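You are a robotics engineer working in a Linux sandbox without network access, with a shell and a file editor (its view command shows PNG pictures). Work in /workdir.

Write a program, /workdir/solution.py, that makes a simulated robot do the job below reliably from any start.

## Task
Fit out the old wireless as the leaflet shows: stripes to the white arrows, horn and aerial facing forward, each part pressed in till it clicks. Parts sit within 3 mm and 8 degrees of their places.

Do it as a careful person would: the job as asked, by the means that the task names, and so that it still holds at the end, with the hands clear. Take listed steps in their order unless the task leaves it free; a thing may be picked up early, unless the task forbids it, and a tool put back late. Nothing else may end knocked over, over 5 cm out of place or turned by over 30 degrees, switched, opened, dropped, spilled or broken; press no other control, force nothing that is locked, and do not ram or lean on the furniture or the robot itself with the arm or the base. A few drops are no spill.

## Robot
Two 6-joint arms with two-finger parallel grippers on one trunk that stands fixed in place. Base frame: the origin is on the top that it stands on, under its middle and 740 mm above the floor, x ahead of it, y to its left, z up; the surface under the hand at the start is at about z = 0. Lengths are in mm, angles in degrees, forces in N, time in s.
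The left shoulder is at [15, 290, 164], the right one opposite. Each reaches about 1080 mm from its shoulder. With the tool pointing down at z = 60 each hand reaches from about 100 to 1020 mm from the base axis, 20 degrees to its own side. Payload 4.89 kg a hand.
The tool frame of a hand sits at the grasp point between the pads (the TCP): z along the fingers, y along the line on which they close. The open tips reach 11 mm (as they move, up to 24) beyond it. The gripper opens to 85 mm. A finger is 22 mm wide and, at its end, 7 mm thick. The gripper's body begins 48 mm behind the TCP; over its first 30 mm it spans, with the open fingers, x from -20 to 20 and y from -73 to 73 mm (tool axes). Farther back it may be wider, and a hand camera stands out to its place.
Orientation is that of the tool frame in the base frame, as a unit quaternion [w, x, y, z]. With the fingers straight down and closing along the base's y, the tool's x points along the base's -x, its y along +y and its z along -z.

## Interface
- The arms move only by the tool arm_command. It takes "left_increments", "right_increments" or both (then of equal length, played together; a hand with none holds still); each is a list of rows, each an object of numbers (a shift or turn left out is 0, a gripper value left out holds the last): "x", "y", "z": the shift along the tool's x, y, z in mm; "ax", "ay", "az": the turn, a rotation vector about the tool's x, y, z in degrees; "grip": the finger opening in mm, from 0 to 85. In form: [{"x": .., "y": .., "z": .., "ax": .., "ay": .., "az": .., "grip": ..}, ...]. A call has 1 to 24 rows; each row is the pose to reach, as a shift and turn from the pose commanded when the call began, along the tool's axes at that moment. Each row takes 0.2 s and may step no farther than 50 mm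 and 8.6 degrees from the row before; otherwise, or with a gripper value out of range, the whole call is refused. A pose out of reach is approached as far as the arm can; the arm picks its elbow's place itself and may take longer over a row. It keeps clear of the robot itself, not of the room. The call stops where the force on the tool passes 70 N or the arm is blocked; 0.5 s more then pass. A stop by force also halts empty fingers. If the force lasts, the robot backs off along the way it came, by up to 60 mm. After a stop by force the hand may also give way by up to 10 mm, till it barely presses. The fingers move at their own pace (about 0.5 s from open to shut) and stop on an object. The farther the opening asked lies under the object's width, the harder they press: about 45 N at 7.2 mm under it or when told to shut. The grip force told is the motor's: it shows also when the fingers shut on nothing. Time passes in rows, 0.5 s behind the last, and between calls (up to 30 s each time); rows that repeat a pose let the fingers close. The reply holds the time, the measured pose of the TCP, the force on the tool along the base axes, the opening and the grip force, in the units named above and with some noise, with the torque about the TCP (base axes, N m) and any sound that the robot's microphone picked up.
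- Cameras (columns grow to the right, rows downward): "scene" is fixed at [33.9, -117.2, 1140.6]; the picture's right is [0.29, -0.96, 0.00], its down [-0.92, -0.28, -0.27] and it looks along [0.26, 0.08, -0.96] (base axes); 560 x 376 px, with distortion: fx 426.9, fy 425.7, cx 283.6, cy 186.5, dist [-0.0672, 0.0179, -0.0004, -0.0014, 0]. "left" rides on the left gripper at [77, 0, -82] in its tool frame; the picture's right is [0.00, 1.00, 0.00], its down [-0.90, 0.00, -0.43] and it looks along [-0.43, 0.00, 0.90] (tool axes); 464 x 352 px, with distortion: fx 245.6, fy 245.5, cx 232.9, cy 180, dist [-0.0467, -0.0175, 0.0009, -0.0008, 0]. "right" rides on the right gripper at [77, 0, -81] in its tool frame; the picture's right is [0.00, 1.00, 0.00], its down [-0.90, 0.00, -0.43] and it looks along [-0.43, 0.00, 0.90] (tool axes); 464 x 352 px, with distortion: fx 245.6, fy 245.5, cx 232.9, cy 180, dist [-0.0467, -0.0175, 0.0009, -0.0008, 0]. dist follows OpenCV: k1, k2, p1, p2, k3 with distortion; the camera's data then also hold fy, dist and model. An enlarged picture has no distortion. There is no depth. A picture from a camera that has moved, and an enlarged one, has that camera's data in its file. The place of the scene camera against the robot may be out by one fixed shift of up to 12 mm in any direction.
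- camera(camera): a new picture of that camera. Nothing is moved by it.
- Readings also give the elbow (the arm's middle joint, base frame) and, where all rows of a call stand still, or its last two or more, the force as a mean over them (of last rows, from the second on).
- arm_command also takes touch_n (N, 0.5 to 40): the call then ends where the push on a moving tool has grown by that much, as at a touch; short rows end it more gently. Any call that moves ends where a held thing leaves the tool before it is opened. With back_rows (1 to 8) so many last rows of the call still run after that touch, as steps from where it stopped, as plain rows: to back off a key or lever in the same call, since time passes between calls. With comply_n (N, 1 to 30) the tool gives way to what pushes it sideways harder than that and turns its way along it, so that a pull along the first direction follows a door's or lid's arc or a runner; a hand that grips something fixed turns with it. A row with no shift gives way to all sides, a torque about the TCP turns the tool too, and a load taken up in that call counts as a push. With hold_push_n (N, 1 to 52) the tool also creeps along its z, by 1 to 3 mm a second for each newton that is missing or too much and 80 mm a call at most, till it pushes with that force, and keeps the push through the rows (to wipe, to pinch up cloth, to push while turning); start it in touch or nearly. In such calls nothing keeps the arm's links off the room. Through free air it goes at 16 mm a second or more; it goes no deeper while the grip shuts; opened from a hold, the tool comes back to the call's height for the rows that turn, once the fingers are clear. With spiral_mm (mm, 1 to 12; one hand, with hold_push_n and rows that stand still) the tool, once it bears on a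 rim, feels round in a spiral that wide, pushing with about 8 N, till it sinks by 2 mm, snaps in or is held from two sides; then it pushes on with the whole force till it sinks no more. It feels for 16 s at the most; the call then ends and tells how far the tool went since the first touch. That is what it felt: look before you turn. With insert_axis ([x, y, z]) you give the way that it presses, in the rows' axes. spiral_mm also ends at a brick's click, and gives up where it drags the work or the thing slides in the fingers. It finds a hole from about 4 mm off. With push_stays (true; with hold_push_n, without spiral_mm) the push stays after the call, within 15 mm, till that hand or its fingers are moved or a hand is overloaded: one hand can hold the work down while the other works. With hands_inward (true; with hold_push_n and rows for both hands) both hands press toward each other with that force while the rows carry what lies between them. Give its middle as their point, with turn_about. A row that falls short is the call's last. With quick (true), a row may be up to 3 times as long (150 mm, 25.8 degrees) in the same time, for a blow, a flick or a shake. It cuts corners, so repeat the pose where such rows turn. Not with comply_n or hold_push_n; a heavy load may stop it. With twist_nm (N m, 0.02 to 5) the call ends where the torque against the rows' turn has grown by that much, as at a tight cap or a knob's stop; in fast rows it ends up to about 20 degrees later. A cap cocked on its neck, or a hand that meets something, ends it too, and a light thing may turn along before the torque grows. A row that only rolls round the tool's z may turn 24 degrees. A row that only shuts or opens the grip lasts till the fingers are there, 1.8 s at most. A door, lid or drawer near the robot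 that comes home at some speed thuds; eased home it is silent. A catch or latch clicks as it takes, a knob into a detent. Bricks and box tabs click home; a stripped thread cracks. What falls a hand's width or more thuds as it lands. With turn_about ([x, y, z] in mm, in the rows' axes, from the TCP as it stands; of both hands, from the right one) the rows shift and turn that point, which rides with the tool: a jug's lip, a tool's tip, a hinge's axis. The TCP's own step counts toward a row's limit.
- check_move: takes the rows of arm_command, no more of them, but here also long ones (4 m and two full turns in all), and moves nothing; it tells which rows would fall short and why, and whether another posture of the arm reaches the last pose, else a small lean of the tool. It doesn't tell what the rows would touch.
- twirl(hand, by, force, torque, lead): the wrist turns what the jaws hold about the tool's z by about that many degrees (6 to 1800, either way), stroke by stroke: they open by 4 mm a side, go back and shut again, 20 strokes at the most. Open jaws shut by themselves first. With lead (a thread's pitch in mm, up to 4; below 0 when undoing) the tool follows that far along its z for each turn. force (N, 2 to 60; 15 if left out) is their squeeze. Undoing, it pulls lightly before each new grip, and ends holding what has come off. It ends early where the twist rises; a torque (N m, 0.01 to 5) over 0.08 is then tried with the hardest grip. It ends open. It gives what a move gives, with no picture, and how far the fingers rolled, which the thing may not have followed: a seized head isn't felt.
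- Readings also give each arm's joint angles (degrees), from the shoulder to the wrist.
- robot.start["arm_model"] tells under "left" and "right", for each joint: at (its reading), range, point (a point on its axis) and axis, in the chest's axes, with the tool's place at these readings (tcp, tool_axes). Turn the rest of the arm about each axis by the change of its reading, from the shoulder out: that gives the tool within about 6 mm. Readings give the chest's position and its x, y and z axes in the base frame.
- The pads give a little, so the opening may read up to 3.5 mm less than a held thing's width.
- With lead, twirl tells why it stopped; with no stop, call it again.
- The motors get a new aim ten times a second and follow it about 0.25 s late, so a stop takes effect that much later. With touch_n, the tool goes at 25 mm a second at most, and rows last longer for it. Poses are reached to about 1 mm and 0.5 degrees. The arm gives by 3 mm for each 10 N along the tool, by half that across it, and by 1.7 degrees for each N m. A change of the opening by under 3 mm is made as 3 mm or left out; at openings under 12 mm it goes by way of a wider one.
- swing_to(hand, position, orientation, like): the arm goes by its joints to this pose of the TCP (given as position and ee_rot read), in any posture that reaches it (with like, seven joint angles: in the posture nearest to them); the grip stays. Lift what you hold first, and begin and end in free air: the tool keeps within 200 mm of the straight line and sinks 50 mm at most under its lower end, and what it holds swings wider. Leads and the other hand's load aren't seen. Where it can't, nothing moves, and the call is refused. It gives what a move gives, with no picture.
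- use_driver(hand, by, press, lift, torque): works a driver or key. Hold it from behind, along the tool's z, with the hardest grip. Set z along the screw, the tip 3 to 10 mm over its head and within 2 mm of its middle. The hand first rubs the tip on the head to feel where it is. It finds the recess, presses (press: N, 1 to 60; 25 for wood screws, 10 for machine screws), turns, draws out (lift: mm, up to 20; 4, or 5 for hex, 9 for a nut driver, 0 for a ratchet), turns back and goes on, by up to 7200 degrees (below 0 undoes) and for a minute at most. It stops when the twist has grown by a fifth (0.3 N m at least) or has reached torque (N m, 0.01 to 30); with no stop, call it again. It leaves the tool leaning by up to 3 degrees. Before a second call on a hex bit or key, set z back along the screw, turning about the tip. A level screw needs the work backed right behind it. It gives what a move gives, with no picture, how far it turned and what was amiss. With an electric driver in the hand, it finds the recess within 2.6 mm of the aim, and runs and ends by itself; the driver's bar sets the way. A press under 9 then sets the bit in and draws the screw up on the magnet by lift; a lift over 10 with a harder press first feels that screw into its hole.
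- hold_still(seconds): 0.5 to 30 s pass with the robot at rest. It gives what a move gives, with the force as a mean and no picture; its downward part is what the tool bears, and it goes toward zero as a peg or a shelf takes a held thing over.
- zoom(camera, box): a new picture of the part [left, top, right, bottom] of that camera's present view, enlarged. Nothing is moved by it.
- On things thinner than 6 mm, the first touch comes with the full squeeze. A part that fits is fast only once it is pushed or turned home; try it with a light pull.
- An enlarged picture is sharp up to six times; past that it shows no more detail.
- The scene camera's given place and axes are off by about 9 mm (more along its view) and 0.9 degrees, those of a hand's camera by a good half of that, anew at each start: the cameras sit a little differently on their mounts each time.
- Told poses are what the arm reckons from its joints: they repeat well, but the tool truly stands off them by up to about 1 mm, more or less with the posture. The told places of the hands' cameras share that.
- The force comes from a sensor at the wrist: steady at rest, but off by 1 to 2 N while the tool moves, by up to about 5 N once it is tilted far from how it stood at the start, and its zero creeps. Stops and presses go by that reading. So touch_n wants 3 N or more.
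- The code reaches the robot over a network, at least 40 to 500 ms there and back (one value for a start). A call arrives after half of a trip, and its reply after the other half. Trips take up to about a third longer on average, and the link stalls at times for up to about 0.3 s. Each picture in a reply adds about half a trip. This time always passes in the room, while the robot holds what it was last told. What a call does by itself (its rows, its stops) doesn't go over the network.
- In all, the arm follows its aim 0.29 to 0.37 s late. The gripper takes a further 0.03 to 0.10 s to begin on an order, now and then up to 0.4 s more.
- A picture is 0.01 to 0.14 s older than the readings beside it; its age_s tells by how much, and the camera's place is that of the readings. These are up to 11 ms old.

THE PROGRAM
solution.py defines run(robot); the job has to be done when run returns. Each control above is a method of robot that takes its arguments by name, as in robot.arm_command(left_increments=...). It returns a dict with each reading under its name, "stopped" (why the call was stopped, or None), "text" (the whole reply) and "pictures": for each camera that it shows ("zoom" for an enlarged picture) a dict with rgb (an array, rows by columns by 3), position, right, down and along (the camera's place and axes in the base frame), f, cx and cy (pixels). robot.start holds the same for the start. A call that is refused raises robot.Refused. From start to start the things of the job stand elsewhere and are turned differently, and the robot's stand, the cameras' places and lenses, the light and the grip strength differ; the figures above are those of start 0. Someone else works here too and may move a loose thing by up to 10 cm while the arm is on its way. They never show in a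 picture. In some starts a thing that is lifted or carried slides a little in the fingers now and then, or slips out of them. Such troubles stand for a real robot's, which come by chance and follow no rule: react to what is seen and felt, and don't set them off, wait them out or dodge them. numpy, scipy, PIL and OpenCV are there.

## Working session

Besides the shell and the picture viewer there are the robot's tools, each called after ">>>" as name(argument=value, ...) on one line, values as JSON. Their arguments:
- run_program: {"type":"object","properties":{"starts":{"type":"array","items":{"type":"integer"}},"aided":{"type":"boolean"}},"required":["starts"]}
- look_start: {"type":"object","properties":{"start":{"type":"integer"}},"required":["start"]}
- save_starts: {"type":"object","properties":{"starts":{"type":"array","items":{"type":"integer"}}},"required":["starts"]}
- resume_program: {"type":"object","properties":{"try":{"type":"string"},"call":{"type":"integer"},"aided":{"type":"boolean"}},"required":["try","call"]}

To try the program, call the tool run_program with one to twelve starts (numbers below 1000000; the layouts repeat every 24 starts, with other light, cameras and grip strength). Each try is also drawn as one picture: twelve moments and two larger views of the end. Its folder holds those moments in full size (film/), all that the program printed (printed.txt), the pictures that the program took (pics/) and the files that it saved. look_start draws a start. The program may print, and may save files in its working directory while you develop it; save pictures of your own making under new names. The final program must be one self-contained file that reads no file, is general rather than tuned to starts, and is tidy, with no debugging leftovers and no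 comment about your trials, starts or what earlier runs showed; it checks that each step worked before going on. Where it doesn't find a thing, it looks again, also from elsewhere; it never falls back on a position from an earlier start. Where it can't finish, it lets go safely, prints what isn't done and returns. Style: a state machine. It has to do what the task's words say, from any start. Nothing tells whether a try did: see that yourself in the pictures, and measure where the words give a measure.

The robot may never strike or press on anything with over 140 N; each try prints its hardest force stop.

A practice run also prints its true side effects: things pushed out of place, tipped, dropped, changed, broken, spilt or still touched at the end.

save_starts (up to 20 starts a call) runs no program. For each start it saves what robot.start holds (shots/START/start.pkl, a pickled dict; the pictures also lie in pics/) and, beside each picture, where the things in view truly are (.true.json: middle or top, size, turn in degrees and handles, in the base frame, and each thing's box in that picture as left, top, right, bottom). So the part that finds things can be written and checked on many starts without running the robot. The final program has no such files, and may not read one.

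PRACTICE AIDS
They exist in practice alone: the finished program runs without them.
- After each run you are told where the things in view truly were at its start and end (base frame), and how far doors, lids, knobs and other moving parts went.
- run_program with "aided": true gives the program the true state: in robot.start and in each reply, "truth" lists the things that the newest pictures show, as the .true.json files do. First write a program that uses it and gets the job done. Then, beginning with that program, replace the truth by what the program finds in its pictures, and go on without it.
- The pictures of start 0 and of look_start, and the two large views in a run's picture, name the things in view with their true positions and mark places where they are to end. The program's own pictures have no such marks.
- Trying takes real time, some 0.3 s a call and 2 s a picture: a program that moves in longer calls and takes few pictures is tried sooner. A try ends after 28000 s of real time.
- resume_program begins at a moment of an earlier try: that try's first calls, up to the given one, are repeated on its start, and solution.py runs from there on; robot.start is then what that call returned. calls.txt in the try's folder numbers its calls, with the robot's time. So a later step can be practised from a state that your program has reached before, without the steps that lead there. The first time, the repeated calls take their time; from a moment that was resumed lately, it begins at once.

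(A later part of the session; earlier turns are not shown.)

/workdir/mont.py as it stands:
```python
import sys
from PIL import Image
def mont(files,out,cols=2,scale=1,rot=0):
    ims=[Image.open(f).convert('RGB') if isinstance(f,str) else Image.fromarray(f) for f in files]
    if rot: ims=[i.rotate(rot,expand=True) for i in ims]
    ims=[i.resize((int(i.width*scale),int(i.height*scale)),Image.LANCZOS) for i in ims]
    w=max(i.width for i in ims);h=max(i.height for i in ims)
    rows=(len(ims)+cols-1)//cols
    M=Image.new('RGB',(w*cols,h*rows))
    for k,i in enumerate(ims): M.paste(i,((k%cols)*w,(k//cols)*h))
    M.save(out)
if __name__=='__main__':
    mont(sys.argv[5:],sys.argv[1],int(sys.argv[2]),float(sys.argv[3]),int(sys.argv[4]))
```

```bash
cd /workdir; cat src/f_set.py src/j_calib.py; cat ed.py ev.py cl.py rec.py build.py
```

```text
# ---------------------------------------------------------------- the set's place and the cameras' mounts

def mark_template(scale, degrees, size):
    image = np.zeros((4 * size, 4 * size), np.uint8)
    centres = apply(turn(Z, degrees), np.c_[MARKS[:, :2], np.zeros(len(MARKS))])
    for (x, y, _), (_, _, a, b, t) in zip(centres, MARKS):
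        box = (2 * size + 4 * scale * x, 2 * size + 4 * scale * y), (8 * scale * a, 8 * scale * b), t + degrees
        cv2.fillConvexPoly(image, np.int32(cv2.boxPoints(box)), 255)
    return cv2.GaussianBlur(cv2.resize(image, (size, size), interpolation=cv2.INTER_AREA).astype(np.float32), (0, 0), 1.2)


def level_grid(low, high, z, step):
    xs, ys = np.meshgrid(np.arange(low[0], high[0], step), np.arange(low[1], high[1], step))
    return np.stack([xs, ys, np.full_like(xs, z, dtype=float)], -1)


def search_set(view):
    """The set's rough place from its bright marks on black, and how well they match."""
    grid = level_grid((-20, -400), (760, 440), SET_TOP, 2.0)
    pixels = view.pixels(grid)
    grey = cv2.GaussianBlur(view.rgb.max(2), (0, 0), max(0.6 * view.f / view.eye[2], 0.3))
    grey = np.where(view.shows(pixels), sample(grey, pixels), 255).astype(np.float32)
    ground = cv2.morphologyEx(grey, cv2.MORPH_OPEN, np.ones((5, 5)))
    dark = cv2.blur((ground < 0.75 * np.percentile(view.rgb.max(2), 70)).astype(np.float32), (9, 9)) > 0.8
    bright = cv2.GaussianBlur((np.clip((grey - ground) / (ground + 20), 0, 1) * dark).astype(np.float32), (0, 0), 1.2) + 0.01

    def match(scale, degrees):
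        scores = cv2.matchTemplate(bright, mark_template(scale / 2, degrees, 160), cv2.TM_CCOEFF_NORMED)
        _, best, _, (u, v) = cv2.minMaxLoc(scores)
        return best, scale, degrees, grid[v + 80, u + 80]

    _, _, rough, _ = max((match(1, a) for a in range(0, 360, 3)), key=lambda m: m[0])
    score, scale, degrees, at = max((match(s, rough + a) for s in np.arange(0.93, 1.08, 0.02) for a in (-2, -1, 0, 1, 2)), key=lambda m: m[0])
    return pose(turn(Z, degrees)[:3, :3], view.eye + (at - view.eye) / scale), score


def spot_marks(view, place, blockers=(), slack=2.0):
    """The marks seen near where they should be: their numbers and their middles in the picture."""
    grey, found = view.rgb.astype(np.float32).mean(2), []
    free = unhidden(view, apply(place, np.c_[MARKS[:, :2], np.full(len(MARKS), 1.0)]), blockers)
    for i in np.flatnonzero(free):
        x, y, a, b, t = MARKS[i]
        patch = apply(turn(Z, t), level_grid((-a - 2, -b - 2), (a + 2.01, b + 2.01), 0, 0.2))
        middle = np.array([x, y, 0])
        for _ in range(4):
            pixels = view.pixels(apply(place, patch + middle))
            values = sample(grey, pixels)
            rim = np.r_[values[0], values[-1], values[:, 0], values[:, -1]]
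            low, high = np.median(rim), np.percentile(values, 97)
            if high - low < 18 or not view.shows(pixels, 1).all():
                break
            weight = np.clip((values - low) / (high - low) - 0.25, 0, 0.5)
            middle = middle + (patch * weight[..., None]).sum((0, 1)) / weight.sum()
        else:
            if np.percentile(np.abs(rim - low), 95) < 0.27 * (high - low) and np.hypot(*(middle[:2] - (x, y))) < slack:
                found.append((i, *view.pixels(apply(place, middle))))
    return np.array(found).reshape(-1, 3)


def mark_errors(view, place, spots):
    """How far, in mm, the spotted marks lie from those of a set at this place."""
    points = apply(place, np.c_[MARKS[spots[:, 0].astype(int), :2], np.zeros(len(spots))])
    return (view.pixels(points) - spots[:, 1:]) * view.depth(points)[:, None] / view.f


def settle_set(views, place, blockers=(), sway=(20, 20, 20, 0.02, 0.02, 0.1), slack=3.0):
    """The set's place that fits the marks in these views, and the marks that agree with it."""
    start, spots = place, []
    for reach in (slack, 2.0, 1.2):
        spots = [spot_marks(view, place, blockers, reach) for view in views]
        if sum(map(len, spots)) < 3:
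            break

        def errors(v):
            return np.concatenate([mark_errors(view, start @ nudge(v), s).ravel() for view, s in zip(views, spots)] + [0.15 * v / sway])

        place = start @ nudge(least_squares(errors, np.zeros(6), loss="soft_l1", f_scale=0.25, x_scale=sway).x)
    return place, [s[np.linalg.norm(mark_errors(view, place, s), axis=1) < 0.8] for view, s in zip(views, spots)]


def solve_mounts(sights, hands, place):
    """Sets the cameras' mounts from (view, spots) pairs taken in several postures, and gives the set's place."""
    def state(v):
        for k, hand in enumerate(hands):
            hand.mount = nudge(v[6 * k + 6:6 * k + 12])
        return shift(*v[:3]) @ place @ nudge(np.r_[0, 0, 0, v[3:6]])

    def errors(v):
        where, wobbles = state(v), v[6 + 6 * len(hands):].reshape(-1, 6)
        rows = [np.r_[(where[2, 3] - SET_TOP) / 0.5, where[:2, 2] / 0.002], (v[6:6 + 6 * len(hands)].reshape(-1, 6) / (6, 6, 10, 0.015, 0.015, 0.015)).ravel(),
                (wobbles / (0.6, 0.6, 0.6, 0.0012, 0.0012, 0.0012)).ravel()]
        for (view, spots), wobble in zip(sights, wobbles):
            view.set_mount(view.hand.mount @ nudge(wobble))
            rows.append(mark_errors(view, where, spots).ravel() / 0.25)
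        return np.concatenate(rows)

    count = 1 + len(hands) + len(sights)
    place = state(least_squares(errors, np.zeros(6 * count), x_scale=[1, 1, 1, 0.003, 0.003, 0.003] * count).x)
    for view, _ in sights:
        view.set_mount(view.hand.mount)
    return place


def flat_set(place):
    return shift(place[0, 3], place[1, 3], SET_TOP) @ turn(Z, heading(place[:3, 0]))


def white_balance(views, place):
    """Gains for red, green and blue that make the set's black top neutral."""
    points = apply(place, level_grid((-150, -85), (150, 30), 0, 3.0).reshape(-1, 3))
    logs = np.log(np.concatenate([sample(cv2.blur(v.rgb, (5, 5)), v.pixels(points[unhidden(v, points, ())])[None])[0] for v in views]) + 1.0)
    return np.exp(-np.median(logs - logs.mean(1, keepdims=True), 0)).astype(np.float32)


def novelty(views, target):
    """Rates camera poses by how far they differ from these views in bearing on the target and in attitude."""
    def worth(cameras):
        value = np.ones(len(cameras))
        for view in views:
            sight = angle(cameras[:, :3, 3] - target, view.eye - target)
            value = np.minimum(value, np.minimum(sight, 50) / 75 + np.minimum(gap(cameras, view.place)[1], 90) / 270)
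        return 2.5 * value - 0.03 * np.maximum(angle(cameras[:, :3, 3] - target, Z) - 35, 0)
    return worth


def overhead(views, target, up=Z):
    """Rates camera poses that look steeply down on the target, and from elsewhere than these views."""
    def worth(cameras):
        value = -angle(cameras[:, :3, 3] - target, up) / 30
        for view in views:
            value -= 2 * np.maximum(1 - angle(cameras[:, :3, 3] - target, view.eye - target) / 28, 0)
        return value
    return worth


def locate_set(rig, blockers=()):
    """Searches for the set from above and gives its place."""
    views = []
    for target in ((310, 20, SET_TOP), (310, 120, SET_TOP), (310, -80, SET_TOP), (310, 20, SET_TOP), (400, 20, SET_TOP)):
        views.append(rig.seek_view([h for h in rig.hands if not h.load], target, 290, 380, overhead(views, target), core=120))
        rough, score = search_set(views[-1])
        place, spots = settle_set(views[-1:], rough, blockers, slack=4.0)
        if score > 0.22 and len(spots[0]) >= 12:
            return flat_set(place)
    raise Setback("the set is not to be seen")


def calibrate(rig, place):
    """Measures how both cameras sit on their mounts from the marks on the set; gives the set's exact place."""
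    sights, middle = [], place[:3, 3]
    for hand in rig.hands:
        views, good = [], 0
        while good < 6 and len(views) < 10:
            def worth(cameras, side=(-1) ** len(views)):
                sideways = side * (unit(middle - cameras[:, :3, 3]) * cameras[:, :3, 0]).sum(1)
                return novelty(views, middle)(cameras) + 1.5 * np.minimum(sideways, 0.35)

            views.append(rig.seek_view([hand], middle, 140, 290, worth, core=75))
            seen, spots = settle_set(views[-1:], place, slack=4.0)
            if len(spots[0]) < 25:
                seen, spots = settle_set(views[-1:], search_set(views[-1])[0], slack=4.0)
            if len(spots[0]) >= 20 and gap(seen, place)[1] < 8:
                sights.append((views[-1], spots[0]))
                good += 1
                if good <= 2:
                    place = flat_set(solve_mounts(sights, rig.hands, place))
        if good < 3:
            raise Setback("the set's marks cannot be made out")
        hand.gains = white_balance([view for view, _ in sights if view.hand is hand], place)
    return flat_set(solve_mounts(sights, rig.hands, place))
def sub(f,a,b,n=1):
    p='/workdir/src/'+f+'.py' if '.' not in f else '/workdir/'+f; s=open(p).read(); assert a in s,(f,a[:60]); assert n==0 or s.count(a)==n,(f,s.count(a),a[:60]); open(p,'w').write(s.replace(a,b))
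def between(f,a,b,new):
    p='/workdir/src/'+f+'.py'; s=open(p).read(); i=s.index(a); j=s.index(b,i) if b else len(s); open(p,'w').write(s[:i]+new+s[j:])
# events of a run: load(folder) -> list; views(e) rebuilds View objects; show(folder, [n...])
from dev import *
_C={}
def load(folder):
    out=[]
    with open(folder+'/events.pkl','rb') as f:
        while True:
            try: out.append(pickle.load(f))
            except EOFError: return out
def getcalls(folder):
    if folder not in _C: _C[folder]=calls(folder)
    return _C[folder]
def base(folder):
    for l in open(folder+'/solution.py'):
        if l.startswith('RESUME_N='): return int(l[9:]) if getcalls(folder)[0][2].get('time_s',0)>1 else 0
    return 0
def evviews(folder,e):
    C=getcalls(folder); out=[]; b=base(folder)
    for d in e['views']:
        p=decode(list(C[d['n']-b][2]['pictures'].values())[0]); v=View(p,NS(name=d['hand'],mount=np.eye(4),gains=d['gains']),d['robot']); v.place=d['place']; v.eye=v.place[:3,3]; v.n=d['n']; out.append(v)
    return out
PARTS={p.name:p for p in list_parts()}
SHAPES={**{n:p.shape for n,p in PARTS.items()},**{b.name:b.shape for b in list_boards()},'set':set_shape(),'leaflet':leaflet_shape(245)}
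def others(e): return [(SHAPES[n],p) for n,p in e['others']]
def truth(folder,n,kind,near):
    C=getcalls(folder); k=n-base(folder)
    while k>=0 and not C[k][2].get('truth'): k-=1
    T=[t for t in C[k][2].get('truth',[]) if kind in t['name'] and 'board' not in t['name'] and 'centre' in t]
    return min(T,key=lambda t:np.linalg.norm(near-t['centre'])) if T else None
def show(folder,ns,out='o.png',size=320,cols=4,which='after'):
    ims=[]
    for e in load(folder):
        if e['n'] in ns and (e['name']!='stripe'):
            for v in evviews(folder,e):
                im=draw(v,[(PARTS[e['part']].shape,e[which])],2,size,blockers=others(e)); cv2.putText(im,f"{e['n']} {v.hand.name[0]} q{e['q']:.2f}",(3,14),0,.5,(255,255,0),1); ims.append(im)
    sheet(ims,out,cols)
def sheet(ims,out='o.png',cols=4):
    while len(ims)%cols: ims.append(0*ims[0])
    cv2.imwrite(out,np.vstack([np.hstack(ims[i:i+cols]) for i in range(0,len(ims),cols)])[...,::-1])
def restore(folder,n):
    from offline import Fake
    st=int(folder.split('start')[1]); S=pickle.load(open(folder+'/states.pkl','rb'))[n]; C=getcalls(folder); robot=Fake(st%24 if st%24<12 else 0)
    robot.start=dict(C[0][2]); k=n-base(folder)
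    while 'left_position' not in C[k][2]: k-=1
    robot.r=dict(C[k][2]); robot.r['pictures']={}
    if 'arm_model' not in robot.start: robot.start['arm_model']=pickle.load(open('shots/0/start.pkl','rb'))['arm_model']
    for h in robot.h.values(): h.read(robot.r)
    F=Fitter(robot); F.rig.read(robot.r); F.leaflet.shape=leaflet_shape(245)
    for t,(p,seat,tr) in zip(F.world.things,S['things']): t.place,t.seat,t.traces=p,seat,tr
    for h,(m,g,l,si,ho) in zip(F.rig.hands,S['hands']):
        h.mount,h.gains,h.hold=m,g,ho
        if l is not None: h.load=F.parts[l]; h.site=h.load.sites[si]
    if S.get('cloth_at') is not None: F.cloths.shape=Heap(S['cloth_at'].astype(float),5.0)
    for p,k in zip(F.parts,S.get('known',[])): p.front_known=k
    F.part=None if S['part'] is None else F.parts[S['part']]
    return F
if __name__=='__main__': show('runs/'+sys.argv[1],list(map(int,sys.argv[2:])))
# list calls a..b of a run: python cl.py 014_start4 536 546
from dev import *
import ev
def lst(f,a,b,kind=None):
    C=ev.getcalls(f); B=ev.base(f)
    for k in range(a,b+1):
        n,kw,r=C[k-B]
        if n in('zoom','camera'):
            T=[t for t in r.get('truth',[]) if kind and kind in t['name'] and 'centre' in t]
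            print(k,n,kw['camera'],[(np.round(t['centre']).tolist(),round(t['yaw']),t['tilt']) for t in T] if kind else ''); continue
        hs=[h for h in('left','right') if h+'_increments' in kw]
        for h in hs:
            rows=kw[h+'_increments']; o={k_:v for k_,v in kw.items() if 'incr' not in k_ and k_!='insert_axis'}; w,x,y,z=r[h+'_ee_rot']; R=Rotation.from_quat([x,y,z,w]).as_matrix()
            print(k,h[0],len(rows),rows[0] if 'grip' in rows[0] else '',o,f"t{r['time_s']:.0f}",r[h+'_position'],f"yaw{heading(R[:,1]):.1f} lean{angle(-R[:,2],Z):.1f}",'F',r[h+'_wrist_force'],'w',r[h+'_width'],r[h+'_finger_force'],(r['stopped'] or '')[:90],[l for l in r['text'].split('\n') if l.startswith('heard')] or '')
        if not hs: print(k,n,f"t{r['time_s']:.0f}",[l for l in r['text'].split('\n') if l.startswith('heard')] or '')
if __name__=='__main__': lst('runs/'+sys.argv[1],int(sys.argv[2]),int(sys.argv[3]),*sys.argv[4:])
import pickle as _pk, time as _tm, traceback as _tb, base64 as _b64
import builtins as _bi
_log=open('log.txt','w')
def print(*a,**k): _bi.print(*a,**k,file=_log,flush=True)
np.set_printoptions(suppress=True,precision=1,linewidth=200)
class _Rec:
    def __init__(s,robot):
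        s._r=robot; s.start=robot.start; s.Refused=robot.Refused; s._f=open('calls.pkl','wb'); s.n=globals().get('RESUME_N',0) if robot.start.get('time_s',0)>1 else 0; s._put('start',{},robot.start); s.t=robot.start.get('time_s',0); s.truth=[]
    def _put(s,name,kw,r):
        r=dict(r); r['pictures']={k:dict(v,rgb=cv2.imencode('.png',v['rgb'])[1].tobytes()) for k,v in r.get('pictures',{}).items()}
        _pk.dump((name,kw,r),s._f); s._f.flush()
    def __getattr__(s,name):
        def call(**kw):
            r=getattr(s._r,name)(**kw); s.n+=1; s.t=r.get('time_s',s.t); s._put(name,kw,r); s.truth=r.get('truth') or s.truth
            st=r.get('stopped')
            if st: print(f'     [{s.n}] stop:',st.split(':',1)[-1].split(';')[0][:110].replace('the force on the tool changed by as much as was asked','touch'),[r[h+'_wrist_force'] for h in('left','right') if h+'_increments' in kw])
            for l in r['text'].split('\n'):
                if l.startswith('heard') or 'first touch' in l: print(f'     [{s.n}]',l[:200])
            return r
        return call
_ev=open('events.pkl','wb')
def _event(name,part,views,before,after,q):
    _pk.dump(dict(name=name,n=REC.n,part=part.name,before=before,after=after,q=q,others=[(t.name,t.place) for t in FIT.world.things if t.place is not None and t is not part and t.opaque],
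        views=[dict(n=v.n,place=v.place,f=v.f,centre=v.centre,robot=v.robot,hand=v.hand.name,gains=v.hand.gains) for v in views]),_ev); _ev.flush()
def _wrap(cls,name):
    def deco(f):
        old=getattr(cls,name); setattr(cls,name,lambda s,*a,**k: f(old,s,*a,**k))
    return deco
def _d(a,b,part):
    m=shift(*part.shape.middle); d=inv(a@m)@b@m; return f"d{d[:3,3]} r{Rotation.from_matrix(d[:3,:3]).as_rotvec(degrees=True)}"
def _true(part,place):
    c=apply(place,part.shape.middle); T=[t for t in REC.truth if part.kind in t['name'] and 'board' not in t['name'] and 'centre' in t]
    if not T: return ''
    t=min(T,key=lambda t:np.linalg.norm(c-t['centre'])); return f"err{c-t['centre']} tilt {angle(place[:3,2],Z):.0f}/{t['tilt']} yaw {heading(place[:3,0]):.0f}/{t['yaw']:.0f}"
@_wrap(Rig,'look')
def _(old,s,*a,**k): v=old(s,*a,**k); v.n=REC.n; return v
@_wrap(Sight,'study')
def _(old,s,part,place,*a,**k):
    r=old(s,part,place,*a,**k); _event('study',part,s.close_views,place,*r); print(f'   [{REC.n}] study {part.name} q{r[1]:.2f} at',apply(r[0],part.shape.middle).round(),_true(part,r[0])); return r
@_wrap(Sight,'seek_stripe')
def _(old,s,part,place,views,*a,**k):
    r=old(s,part,place,views,*a,**k); _event('stripe',part,views,place,r,s.stripe); print(f'   [{REC.n}] stripe {s.stripe:.2f} views {len(views)} elev {90-angle(-r[:3,1],Z):.0f}'); return r
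@_wrap(Sight,'find')
def _(old,s,part,*a,**k):
    r=old(s,part,*a,**k); print(f'   [{REC.n}] find {part.name}',part.middle.round() if r else None); return r
@_wrap(Sight,'track')
def _(old,s,hand,views,*a,**k):
    b=hand.tool@hand.hold; q=old(s,hand,views,*a,**k); p=hand.tool@hand.hold; _event('track',hand.load,views,b,p,q)
    print(f'   [{REC.n}] track {len(views)}v q{q:.2f}',f's{s.stripe:.2f}' if hand.load.kind=='valve' else '',_d(b,p,hand.load),_true(hand.load,p)); return q
@_wrap(Sight,'follow_set')
def _(old,s,hand):
    b=s.set.place; r=old(s,hand); d=inv(b)@s.set.place; print(f'   [{REC.n}] set',r,d[:3,3],round(heading(d[:3,0]),2)); return r
@_wrap(Fitter,'last_look')
def _(old,s,hand):
    b=s.part.place; old(s,hand); print(f'   [{REC.n}] last look',_d(b,s.part.place,s.part),_true(s.part,s.part.place))
@_wrap(Fitter,'height')
def _(old,s,hand): r=old(s,hand); print(f'   [{REC.n}] height {r:.1f} off',(inv(s.seat())@hand.tool@hand.hold)[:2,3],'w',hand.width); return r
@_wrap(Sight,'relocate_set')
def _(old,s):
    b=s.set.place; old(s); d=inv(b)@s.set.place; print(f'   [{REC.n}] relocate set',d[:3,3])
_match=match
def match(part,place,views,*a,**k):
    r=_match(part,place,views,*a,**k)
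    if part.seat is not None and len(views)==1: _event('check',part,views,place,*r); print(f'   [{REC.n}] check q{r[1]:.2f}',_d(place,r[0],part),_true(part,place))
    return r
def _state(F):
    return dict(n=REC.n,things=[(t.place,getattr(t,'seat',None),getattr(t,'traces',None)) for t in F.world.things],hands=[(h.mount,h.gains,h.load and F.parts.index(h.load),h.load and h.load.sites.index(h.site),h.hold) for h in F.rig.hands],
        part=F.part and F.parts.index(F.part),stripe=F.sight.stripe,cloth=np.packbits(F.cloths.filled),cloth_at=F.cloths.shape and F.cloths.shape.points.astype(np.int16),known=[p.front_known for p in F.parts])
def _more(F,S):
    if S.get('cloth_at') is not None:
        F.cloths.filled=np.unpackbits(S['cloth'])[:F.cloths.filled.size].reshape(F.cloths.filled.shape)>0; F.cloths.shape=Heap(S['cloth_at'].astype(float),5.0)
    else: F.cloths.place=None
    for p,k in zip(F.parts,S.get('known',[])): p.front_known=k
def run(robot):
    global REC,FIT
    REC=_Rec(robot); t0=_tm.process_time(); F=FIT=Fitter(REC); state=F.find_set; states={}
    if 'RESUME' in globals():
        S=_pk.loads(__import__('zlib').decompress(_b64.b64decode(RESUME))); F.leaflet.shape=leaflet_shape(245); state=getattr(F,S['state']); F.sight.stripe=S['stripe']
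        for t,(p,seat,tr) in zip(F.world.things,S['things']): t.place,t.seat,t.traces=p,seat,tr
        for h,(m,g,l,si,ho) in zip(F.rig.hands,S['hands']):
            h.mount,h.gains,h.hold=m,g,ho
            if l is not None: h.load=F.parts[l]; h.site=h.load.sites[si]
        F.part=None if S['part'] is None else F.parts[S['part']]
        _more(F,S)
        if 'RESUME_HOOK' in globals(): state=RESUME_HOOK(F) or state
    try:
        while state:
            nm=state.__name__; g=F.grasp; extra=''
            if nm in('choose','decide','survey','recover','inspect','scrutinise'): states[REC.n]=dict(_state(F),state=nm); _pk.dump(states,open('states.pkl','wb'))
            if nm in('pick','carry','hand_over'):
                T=g.tool(F.part.place if nm=='pick' else g.seat); extra=f"{g.hand.name} site {F.part.sites.index(g.site)} depth {apply(g.hold,g.site.at)[2]:.0f} cost {g.cost:.1f} lean {angle(-T[:3,2],Z):.0f} open {g.opening:.0f} w {g.hand.other.width if nm=='hand_over' else g.hand.width}"
            if nm not in('choose','decide','check','inspect','align','release'): print(f"[{REC.n} {REC.t:.0f}s] {nm.upper()} {F.part.name if F.part and nm in('examine','seek') else ''}{extra}")
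            if nm=='choose' and sum(p.seat is not None for p in F.parts)>=globals().get('STOP_AFTER',99): break
            state=F.step(state)
    except Exception: print(_tb.format_exc()); _bi.print(_tb.format_exc()[-300:])
    _bi.print('cpu',round(_tm.process_time()-t0),'sim',REC.t,'calls',REC.n,'setbacks',[p.setbacks for p in F.parts],'fitted',sum(p.seat is not None for p in F.parts))
# build.py [files] [resume=runs/X:N] [NAME=value]
import glob,sys,pickle,base64,zlib
src=''.join(open(f).read() for f in sorted(glob.glob('src/*.py')))
for extra in sys.argv[1:]:
    if extra.startswith('resume='):
        d,n=extra[7:].split(':'); S=pickle.load(open(d+'/states.pkl','rb'))[int(n)]; print('resume at',n,S['state'])
        src+=f'\nRESUME_N={n}\nRESUME={base64.b64encode(zlib.compress(pickle.dumps(S)))!r}\n'
    elif '=' in extra: src+='\n'+extra+'\n'
    else: src+='\n\n'+open(extra).read()
open('solution.py','w').write(src); compile(src,'solution.py','exec'); print(len(src.split('\n')),'lines')
```

```bash
cd /workdir; for s in 3 4; do echo == $s; awk '/EXAMINE horn/{f=1} f' runs/014_start$s/log.txt | head -60 | cut -c1-190; done
```

```text
== 3
[746 1627s] EXAMINE horn
   [750] study horn q0.70 at [215. 359.  53.] err[ 0.1  1.5 -0.5] tilt 104/104 yaw -136/-136
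[750 1638s] PICK left site 0 depth 13 cost 6.1 lean 23 open 45 w 30.4
   [755] last look d[ 0.4 -0.1 -0.5] r[ 0.   0.1 -0.2] err[ 0.2  0.9 -0.6] tilt 105/104 yaw -136/-136
   [760] track 1v q0.58  d[-0.  -1.5 -1.4] r[ 1.5  0.1 -0.1] err[ 2.2 -0.5 -2.2] tilt 106/104 yaw -135/-135
[760 1664s] HAND_OVER right site 2 depth 10 cost 3.6 lean 30 open 32 w 33.5
   [767] track 2v q0.71  d[ 0.5  0.1 -0.9] r[-1.  -0.2 -0.2] err[-0.8  2.  -2.3] tilt 80/79 yaw 46/47
   [773] track 1v q0.69  d[-0.4 -1.7  0.2] r[-1.4 -0.3 -0.5] err[ 0.3 -0.2 -2.7] tilt 79/79 yaw 46/47
[773 1690s] CARRY right site 2 depth 11 cost 3.4 lean 29 open 26 w 24.6
   [777] set False [ 0. -0.  0.] 0.0
horn: the set is not to be seen
[788 1726s] RECOVER 
[789 1728s] SCRUTINISE 
   [798] track 2v q0.70  d[0.8 0.4 0. ] r[ 1.  -1.6  0.8] err[-1.7  2.1  1.1] tilt 37/35 yaw -147/-148
[798 1747s] CARRY right site 2 depth 11 cost 3.4 lean 30 open 26 w 24.6
   [802] set False [ 0. -0.  0.] 0.0
horn: the set is not to be seen
[817 1793s] RECOVER 
[818 1794s] SCRUTINISE 
   [826] track 2v q0.63  d[ 0.7  4.7 -2.6] r[ 8.3 -2.  -2. ] err[-2.2  1.9  1.4] tilt 38/35 yaw -149/-150
[826 1816s] CARRY right site 2 depth 9 cost 3.7 lean 38 open 26 w 24.6
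   [831] set False [ 0. -0.  0.] 0.0
horn: the set is not to be seen
[845 1869s] RECOVER 
[846 1870s] SCRUTINISE 
   [853] track 2v q0.66  d[ 0.1 -0.2 -1.7] r[ 1.7  0.4 -0. ] err[-2.7  1.7  1.7] tilt 40/38 yaw -125/-127
[853 1884s] CARRY right site 2 depth 10 cost 3.8 lean 40 open 26 w 24.6
   [856] set False [ 0. -0.  0.] 0.0
horn: the set is not to be seen
[869 1929s] RECOVER 
[870 1930s] SCRUTINISE 
   [878] track 2v q0.58  d[-0.   2.6 -2.6] r[ 6.1 -1.9 -1. ] err[-3.6  1.9  2. ] tilt 38/35 yaw -125/-127
[878 1952s] CARRY right site 2 depth 10 cost 4.1 lean 46 open 26 w 24.6
   [883] set False [ 0. -0.  0.] 0.0
horn: the set is not to be seen
[897 2000s] RECOVER 
[898 2002s] SCRUTINISE 
   [905] track 2v q0.64  d[ 0.8  2.4 -0.3] r[ 3.1 -1.1 -0.9] err[-4.   1.   2.6] tilt 38/35 yaw -126/-127
[905 2025s] CARRY right site 2 depth 8 cost 4.2 lean 49 open 26 w 24.6
   [909] set False [ 0. -0.  0.] 0.0
horn: the set is not to be seen
[922 2073s] RECOVER 
[923 2075s] SCRUTINISE 
   [930] track 2v q0.68  d[-0.9  3.9 -2.3] r[ 6.3  0.7 -0.9] err[-3.5  1.4  2.3] tilt 34/32 yaw -127/-128
[930 2099s] HAND_OVER left site 0 depth 10 cost 3.1 lean 53 open 43 w 24.6
   [936] track 2v q0.69  d[-1.5  2.2  0.1] r[ 1.   1.5 -0.7] err[-0.8 -2.4  0.3] tilt 37/37 yaw -22/-22
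   [942] track 1v q0.54  d[-0.9  0.7 -0.9] r[-0.3  0.5  0.3] err[-2.   1.3  1.7] tilt 37/37 yaw -22/-22
[942 2124s] CARRY left site 0 depth 9 cost 2.8 lean 53 open 37 w 33.9
   [944] set False [ 0. -0.  0.] 0.0
horn: the set is not to be seen
[954 2147s] RECOVER 
[955 2149s] SCRUTINISE 
   [961] track 2v q0.76  d[0.1 0.2 0.4] r[-0.2 -0.3  0.6] err[-2.7 -1.   0.5] tilt 24/23 yaw 36/36
[961 2156s] CARRY left site 0 depth 9 cost 2.8 lean 53 open 37 w 33.9
   [963] set False [ 0. -0.  0.] 0.0
horn: the set is not to be seen
[974 2181s] RECOVER 
[975 2183s] SCRUTINISE 
   [981] track 2v q0.74  d[0.2 0.2 0.1] r[-0.1  0.   0.2] err[-3.2 -1.2  1.2] tilt 24/23 yaw 36/35
[981 2190s] CARRY left site 0 depth 9 cost 3.5 lean 53 open 37 w 33.9
== 4
[694 1718s] EXAMINE horn
   [700] study horn q0.74 at [182. 427.  49.] err[ 0.1 -0.6 -0.3] tilt 99/99 yaw -167/-167
[700 1733s] PICK right site 0 depth 5 cost 5.4 lean 13 open 45 w 30.7
   [704] last look d[ 0.9 -1.   0.7] r[ 0.1 -0.  -0. ] err[-0.6 -0.2 -1.5] tilt 99/99 yaw -167/-167
   [710] track 1v q0.47  d[ 1.5 -4.   1. ] r[ 3.5  0.4 -5.2] err[-0.3  0.4  3.7] tilt 103/110 yaw -165/-163
[710 1760s] HAND_OVER left site 2 depth 10 cost 3.6 lean 30 open 32 w 33.5
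   [718] track 2v q0.57  d[ 1.9 -8.7  1.7] r[ 7.3  1.6 -1.7] err[-1.5  0.3 -4.3] tilt 84/83 yaw -94/-93
[718 1775s] HAND_OVER left site 2 depth 10 cost 3.6 lean 30 open 32 w 33.5
   [722] track 2v q0.59  d[0.1 0.3 0.4] r[-0.3  0.2  0.7] err[-1.9  0.3 -4. ] tilt 83/83 yaw -93/-93
   [728] track 1v q0.72  d[-0.3 -0.1  0.6] r[-0.3  0.4 -0.8] err[-0.9 -0.5 -2.2] tilt 83/83 yaw -93/-93
[728 1794s] CARRY left site 2 depth 10 cost 3.4 lean 30 open 26 w 24.4
   [732] set False [0. 0. 0.] -0.0
horn: the set is not to be seen
[745 1847s] RECOVER 
[746 1849s] SCRUTINISE 
   [754] track 2v q0.77  d[-1.3  1.5 -0.5] r[1.8 2.7 0.3] err[-1.5 -0.7 -0. ] tilt 16/14 yaw -43/-43
[754 1870s] CARRY left site 2 depth 9 cost 3.5 lean 32 open 26 w 24.4
   [758] set False [0. 0. 0.] -0.0
horn: the set is not to be seen
[773 1926s] RECOVER 
[774 1928s] SCRUTINISE 
   [783] track 2v q0.68  d[ 0.   1.1 -0.7] r[ 2.4  0.5 -0.1] err[-1.9 -1.4  0.5] tilt 38/36 yaw -33/-32
[783 1950s] LAY_DOWN 
horn: it had to be laid down to be taken anew
[790 1974s] RECOVER 
[791 1975s] EXAMINE horn
   [797] study horn q0.72 at [ 209. -486.   37.] err[ 0.6  0.6 -1.5] tilt 96/96 yaw -177/-177
[797 1991s] PICK left site 0 depth 10 cost 4.0 lean 28 open 45 w 35.9
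   [801] last look d[ 0.5 -0.2  0.3] r[ 0.2  0.  -0.1] err[ 0.1  0.9 -1.7] tilt 96/96 yaw -177/-177
horn: the fingers did not get hold of it
[805 2012s] RECOVER 
[807 2016s] REVIEW 
[817 2041s] EXAMINE horn
   [822] study horn q0.76 at [ 209. -486.   38.] err[ 0.5  0.7 -1. ] tilt 96/96 yaw -177/-177
[822 2052s] PICK left site 0 depth 10 cost 5.0 lean 36 open 45 w 45.2
   [827] last look d[-0.   0.4 -0.2] r[ 0.2  0.1 -0. ] err[ 0.6  0.5 -0.6] tilt 96/96 yaw -177/-177
horn: the fingers did not get hold of it
[831 2082s] RECOVER 
[833 2086s] REVIEW 
[840 2101s] EXAMINE horn
   [844] study horn q0.72 at [ 208. -486.   38.] err[ 0.3  0.8 -1. ] tilt 96/96 yaw -177/-177
[844 2113s] PICK left site 0 depth 10 cost 5.5 lean 28 open 45 w 45.2
   [848] last look d[ 0.3 -0.5  0.4] r[ 0.4 -0.  -0.1] err[ 0.   1.2 -1.6] tilt 96/96 yaw -177/-177
horn: the fingers did not get hold of it
[852 2133s] RECOVER 
[854 2137s] REVIEW 
[861 2156s] EXAMINE horn
   [867] study horn q0.73 at [ 208. -486.   37.] err[ 0.5  0.5 -1.8] tilt 96/96 yaw -177/-177
[867 2174s] PICK right site 0 depth 5 cost 5.7 lean 39 open 45 w 41.1
   [873] last look d[ 0.1 -2.1  1.5] r[0.2 0.  0.1] err[ 0.3  1.7 -4.1] tilt 96/96 yaw -177/-177
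   [879] track 1v q0.24  d[-0.6 -0.3  1. ] r[ 2.4 -1.   0.2] err[ 1.4  5.9 14.5] tilt 99/120 yaw -179/-175
[879 2207s] SCRUTINISE 
   [888] track 2v q0.29  d[  2.3 -30.   -5.7] r[32.9  3.2 -1.4] err[ 0.9 13.6  3.5] tilt 140/152 yaw -0/6
   [891] track 3v q0.69  d[-1.4  9.8 -2.8] r[-12.3  -3.   -4.8] err[-0.4  3.6 -0.6] tilt 152/152 yaw 6/6
[891 2231s] HAND_OVER left site 2 depth 10 cost 3.6 lean 30 open 32 w 33.5
horn: there is no free way
[897 2249s] RECOVER 
[898 2250s] SCRUTINISE 
   [904] track 2v q0.71  d[-0.1 -0.2  0.1] r[-0.2  0.1  1.1] err[-2.   3.9 -0.2] tilt 119/119 yaw 36/37
[904 2260s] HAND_OVER left site 2 depth 10 cost 3.6 lean 30 open 32 w 33.5
```

```bash
cd /workdir; cat t38.py; cat t39.py; cat dev.py; cat t34.py | head -30; grep -n "no free way" runs/014_start*/log.txt | head -30
```

```text
from ev import *
def parts_of(F,hand,q):
    W=F.world; upper,fore,wrist=hand.arm.link_balls(q); ends=place_balls(hand.arm.tools(q),hand.end_balls()); others=hand.other.balls(); own=np.concatenate([upper,np.broadcast_to(hand.arm.column(),(len(upper),4,4))],1)
    A=np.concatenate([upper,fore,wrist,ends],1)
    return dict(ends=W.room(ends),links=W.room(np.concatenate([fore,wrist],1))-6,floor=(wrist[...,2]-wrist[...,3]).min(1)-LINK_FLOOR,mast=ball_gap(A,MAST[None])-6,other=ball_gap(A,others[None])-6,col=ball_gap(A,hand.other.arm.column()[None])-6,own=ball_gap(np.concatenate([wrist[:,2:],ends],1),own)-6,fore=ball_gap(ends,fore)+4)
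def dbg(f,n0,n1,idx):
    F=restore(f,n0); C=getcalls(f); k=n1
    while 'left_position' not in C[k][2] or C[k][0] in('zoom','camera'): k-=1
    F.rig.robot.r=dict(C[k][2]); F.rig.read(C[k][2]); [h.read(C[k][2]) for h in F.rig.robot.h.values()]
    F.part=P=F.parts[idx]; P.place=[e for e in load(f) if e['n']==n1][0]['after']
    g=plan_pick(F.world,F.rig.hands,P,P.place,F.seats()); h=g.hand; print(h.name,g.cost); F.rig.grip(h,g.opening)
    goal=g.tool(P.place,STANDOFF); q=h.arm.joints(goal)[0]; print('goal q',q.round(),'now',h.q.round(),'other',h.other.q.round()); print({k:v.round() for k,v in parts_of(F,h,q).items()})
    try: F.rig.travel(h,goal,[g.tool(P.place)]); print('ok')
    except Setback as e: print(e)
    print('other',h.other.q.round(),{k:v.round() for k,v in parts_of(F,h,q).items()})
if __name__=='__main__':
    dbg('runs/014_start1',507,512,10); dbg('runs/014_start4',500,506,7)
from ev import *
ims=[]
for f,n0,a,b in (('runs/014_start1',562,565,575),('runs/014_start5',598,602,613),('runs/014_start3',773,778,789)):
    F=restore(f,n0); C=getcalls(f); print(F.rig.hands[0].arm.range.tolist()) if not ims else 0
    for k in range(a,b+1):
        n,kw,r=C[k]
        if n in('zoom','camera'):
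            h=[h for h in F.rig.hands if h.name==kw['camera']][0]; robot=np.concatenate([g.balls(ends=hand_balls(g.width)) for g in F.rig.hands]+[MAST])
            v=View(decode(list(r['pictures'].values())[0]),h,robot); rough,score=search_set(v); s=F.sight.set_in(v)
            print(f,k,round(score,2),np.round(gap(rough,F.set.place)),len(settle_set([v],rough,slack=4.0)[1][0]),len(settle_set([v],F.set.place,F.world.standing([F.set]),slack=4.0)[1][0]),s is not None); ims.append(v.rgb)
        elif 'left_position' in r: F.rig.read(r)
sheet([cv2.resize(i,(348,264)) for i in ims[::2]],'o.png',4)
import glob,pickle,sys,os,time
HERE=os.path.dirname(os.path.abspath(__file__))
for _f in sorted(glob.glob(HERE+'/src/*.py')): exec(compile(open(_f).read(),_f,'exec'))
from mont import mont
np.set_printoptions(suppress=True,precision=2,linewidth=160)
def draw(view,things,scale=2,crop=None,colour=(0,255,0),blockers=()):
    im=cv2.resize(view.rgb,None,fx=scale,fy=scale,interpolation=cv2.INTER_CUBIC); all_=[]
    for shape,place in things:
        o=outline(view,shape,place,blockers); uv=view.pixels(o[0])
        for u in (uv+.5)*scale-.5: cv2.circle(im,tuple(np.rint(u).astype(int).tolist()),1,colour,-1)
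        all_.append(view.pixels(apply(place,shape.corners)))
    if crop:
        a=np.concatenate(all_)*scale; c=(a.min(0)+a.max(0))/2; r=(a.max(0)-a.min(0)).max()*.58
        M=np.float32([[crop/2/r,0,-(c[0]-r)*crop/2/r],[0,crop/2/r,-(c[1]-r)*crop/2/r]]); im=cv2.warpAffine(im,M,(crop,crop),flags=cv2.INTER_LINEAR)
    return im
def calls(folder):
    out=[]
    with open(folder+'/calls.pkl','rb') as f:
        while True:
            try: out.append(pickle.load(f))
            except EOFError: return out
from types import SimpleNamespace as NS
def decode(p): return dict(p,rgb=cv2.imdecode(np.frombuffer(p['rgb'],np.uint8),1))
def unpack(d):
    T=d['place']; return View(dict(rgb=d['rgb'],f=d['f'],cx=d['centre'][0]+.5,cy=d['centre'][1]+.5,along=T[:3,2],down=T[:3,1],position=T[:3,3]),NS(name=d['hand'],mount=np.eye(4),gains=d['gains']),d['robot'])
def data(st):
    f=glob.glob(HERE+f'/runs/00[78]_start{st}')[0]; D=pickle.load(open(f+'/data.pkl','rb'))
    if 'gains' not in D:
        C=[(kw['camera'],decode(list(r['pictures'].values())[0])) for n,kw,r in calls(f) if n in('zoom','camera')][1:13]
        D['gains']={h:white_balance([View(p,NS(mount=np.eye(4),gains=np.ones(3,np.float32)),np.zeros((0,4))) for c,p in C if c==h][:5],D['set']) for h in('left','right')}
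        for v in D['survey']+[v for t,vs in D['close'] for v in vs]: v['gains']=D['gains'][v['hand']]
        pickle.dump(D,open(f+'/data.pkl','wb'))
    return D
from dev import *
import ev
for s in (1,3,4,5):
    C=ev.getcalls(f'runs/014_start{s}')
    for k,(n,kw,r) in enumerate(C):
        if n=='arm_command' and any('grip' in rows[0] for key,rows in kw.items() if 'incr' in key) and 'hold_push_n' in C[k-1][1]:
            h=[h for h in('left','right') if h+'_increments' in kw][0]; z=lambda j:C[j][2][h+'_position'][2]
            j=k+1
            while C[j+1][0]=='hold_still': j+=1
            rows=C[k+1][1][h+'_increments']; w,x,y,z_=r[h+'_ee_rot']; R=Rotation.from_quat([x,y,z_,w]).as_matrix(); want=R@[rows[-1][a] for a in 'xyz']; got=np.array(C[j][2][h+'_position'])-r[h+'_position']
            print(s,k,'spiral' if 'spiral_mm' in C[k-1][1] else 'push  ',f"z {z(k-2):.1f} {z(k-1):.1f} {z(k):.1f}",'F',C[k-2][2][h+'_wrist_force'][2],C[k-1][2][h+'_wrist_force'],r[h+'_wrist_force'][2],'w',C[k-2][2][h+'_width'],C[k-1][2][h+'_width'],'short',(want-got).round(1),'STOP' if C[k+1][2]['stopped'] else '')
runs/014_start1/log.txt:221:horn: there is no free way
runs/014_start1/log.txt:226:horn: there is no free way
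runs/014_start1/log.txt:231:horn: there is no free way
runs/014_start1/log.txt:236:horn: there is no free way
runs/014_start4/log.txt:181:large knob: there is no free way
runs/014_start4/log.txt:303:horn: there is no free way
runs/014_start4/log.txt:308:horn: there is no free way
runs/014_start4/log.txt:313:horn: there is no free way
runs/014_start4/log.txt:318:horn: there is no free way
runs/014_start5/log.txt:115:red coil: there is no free way
```

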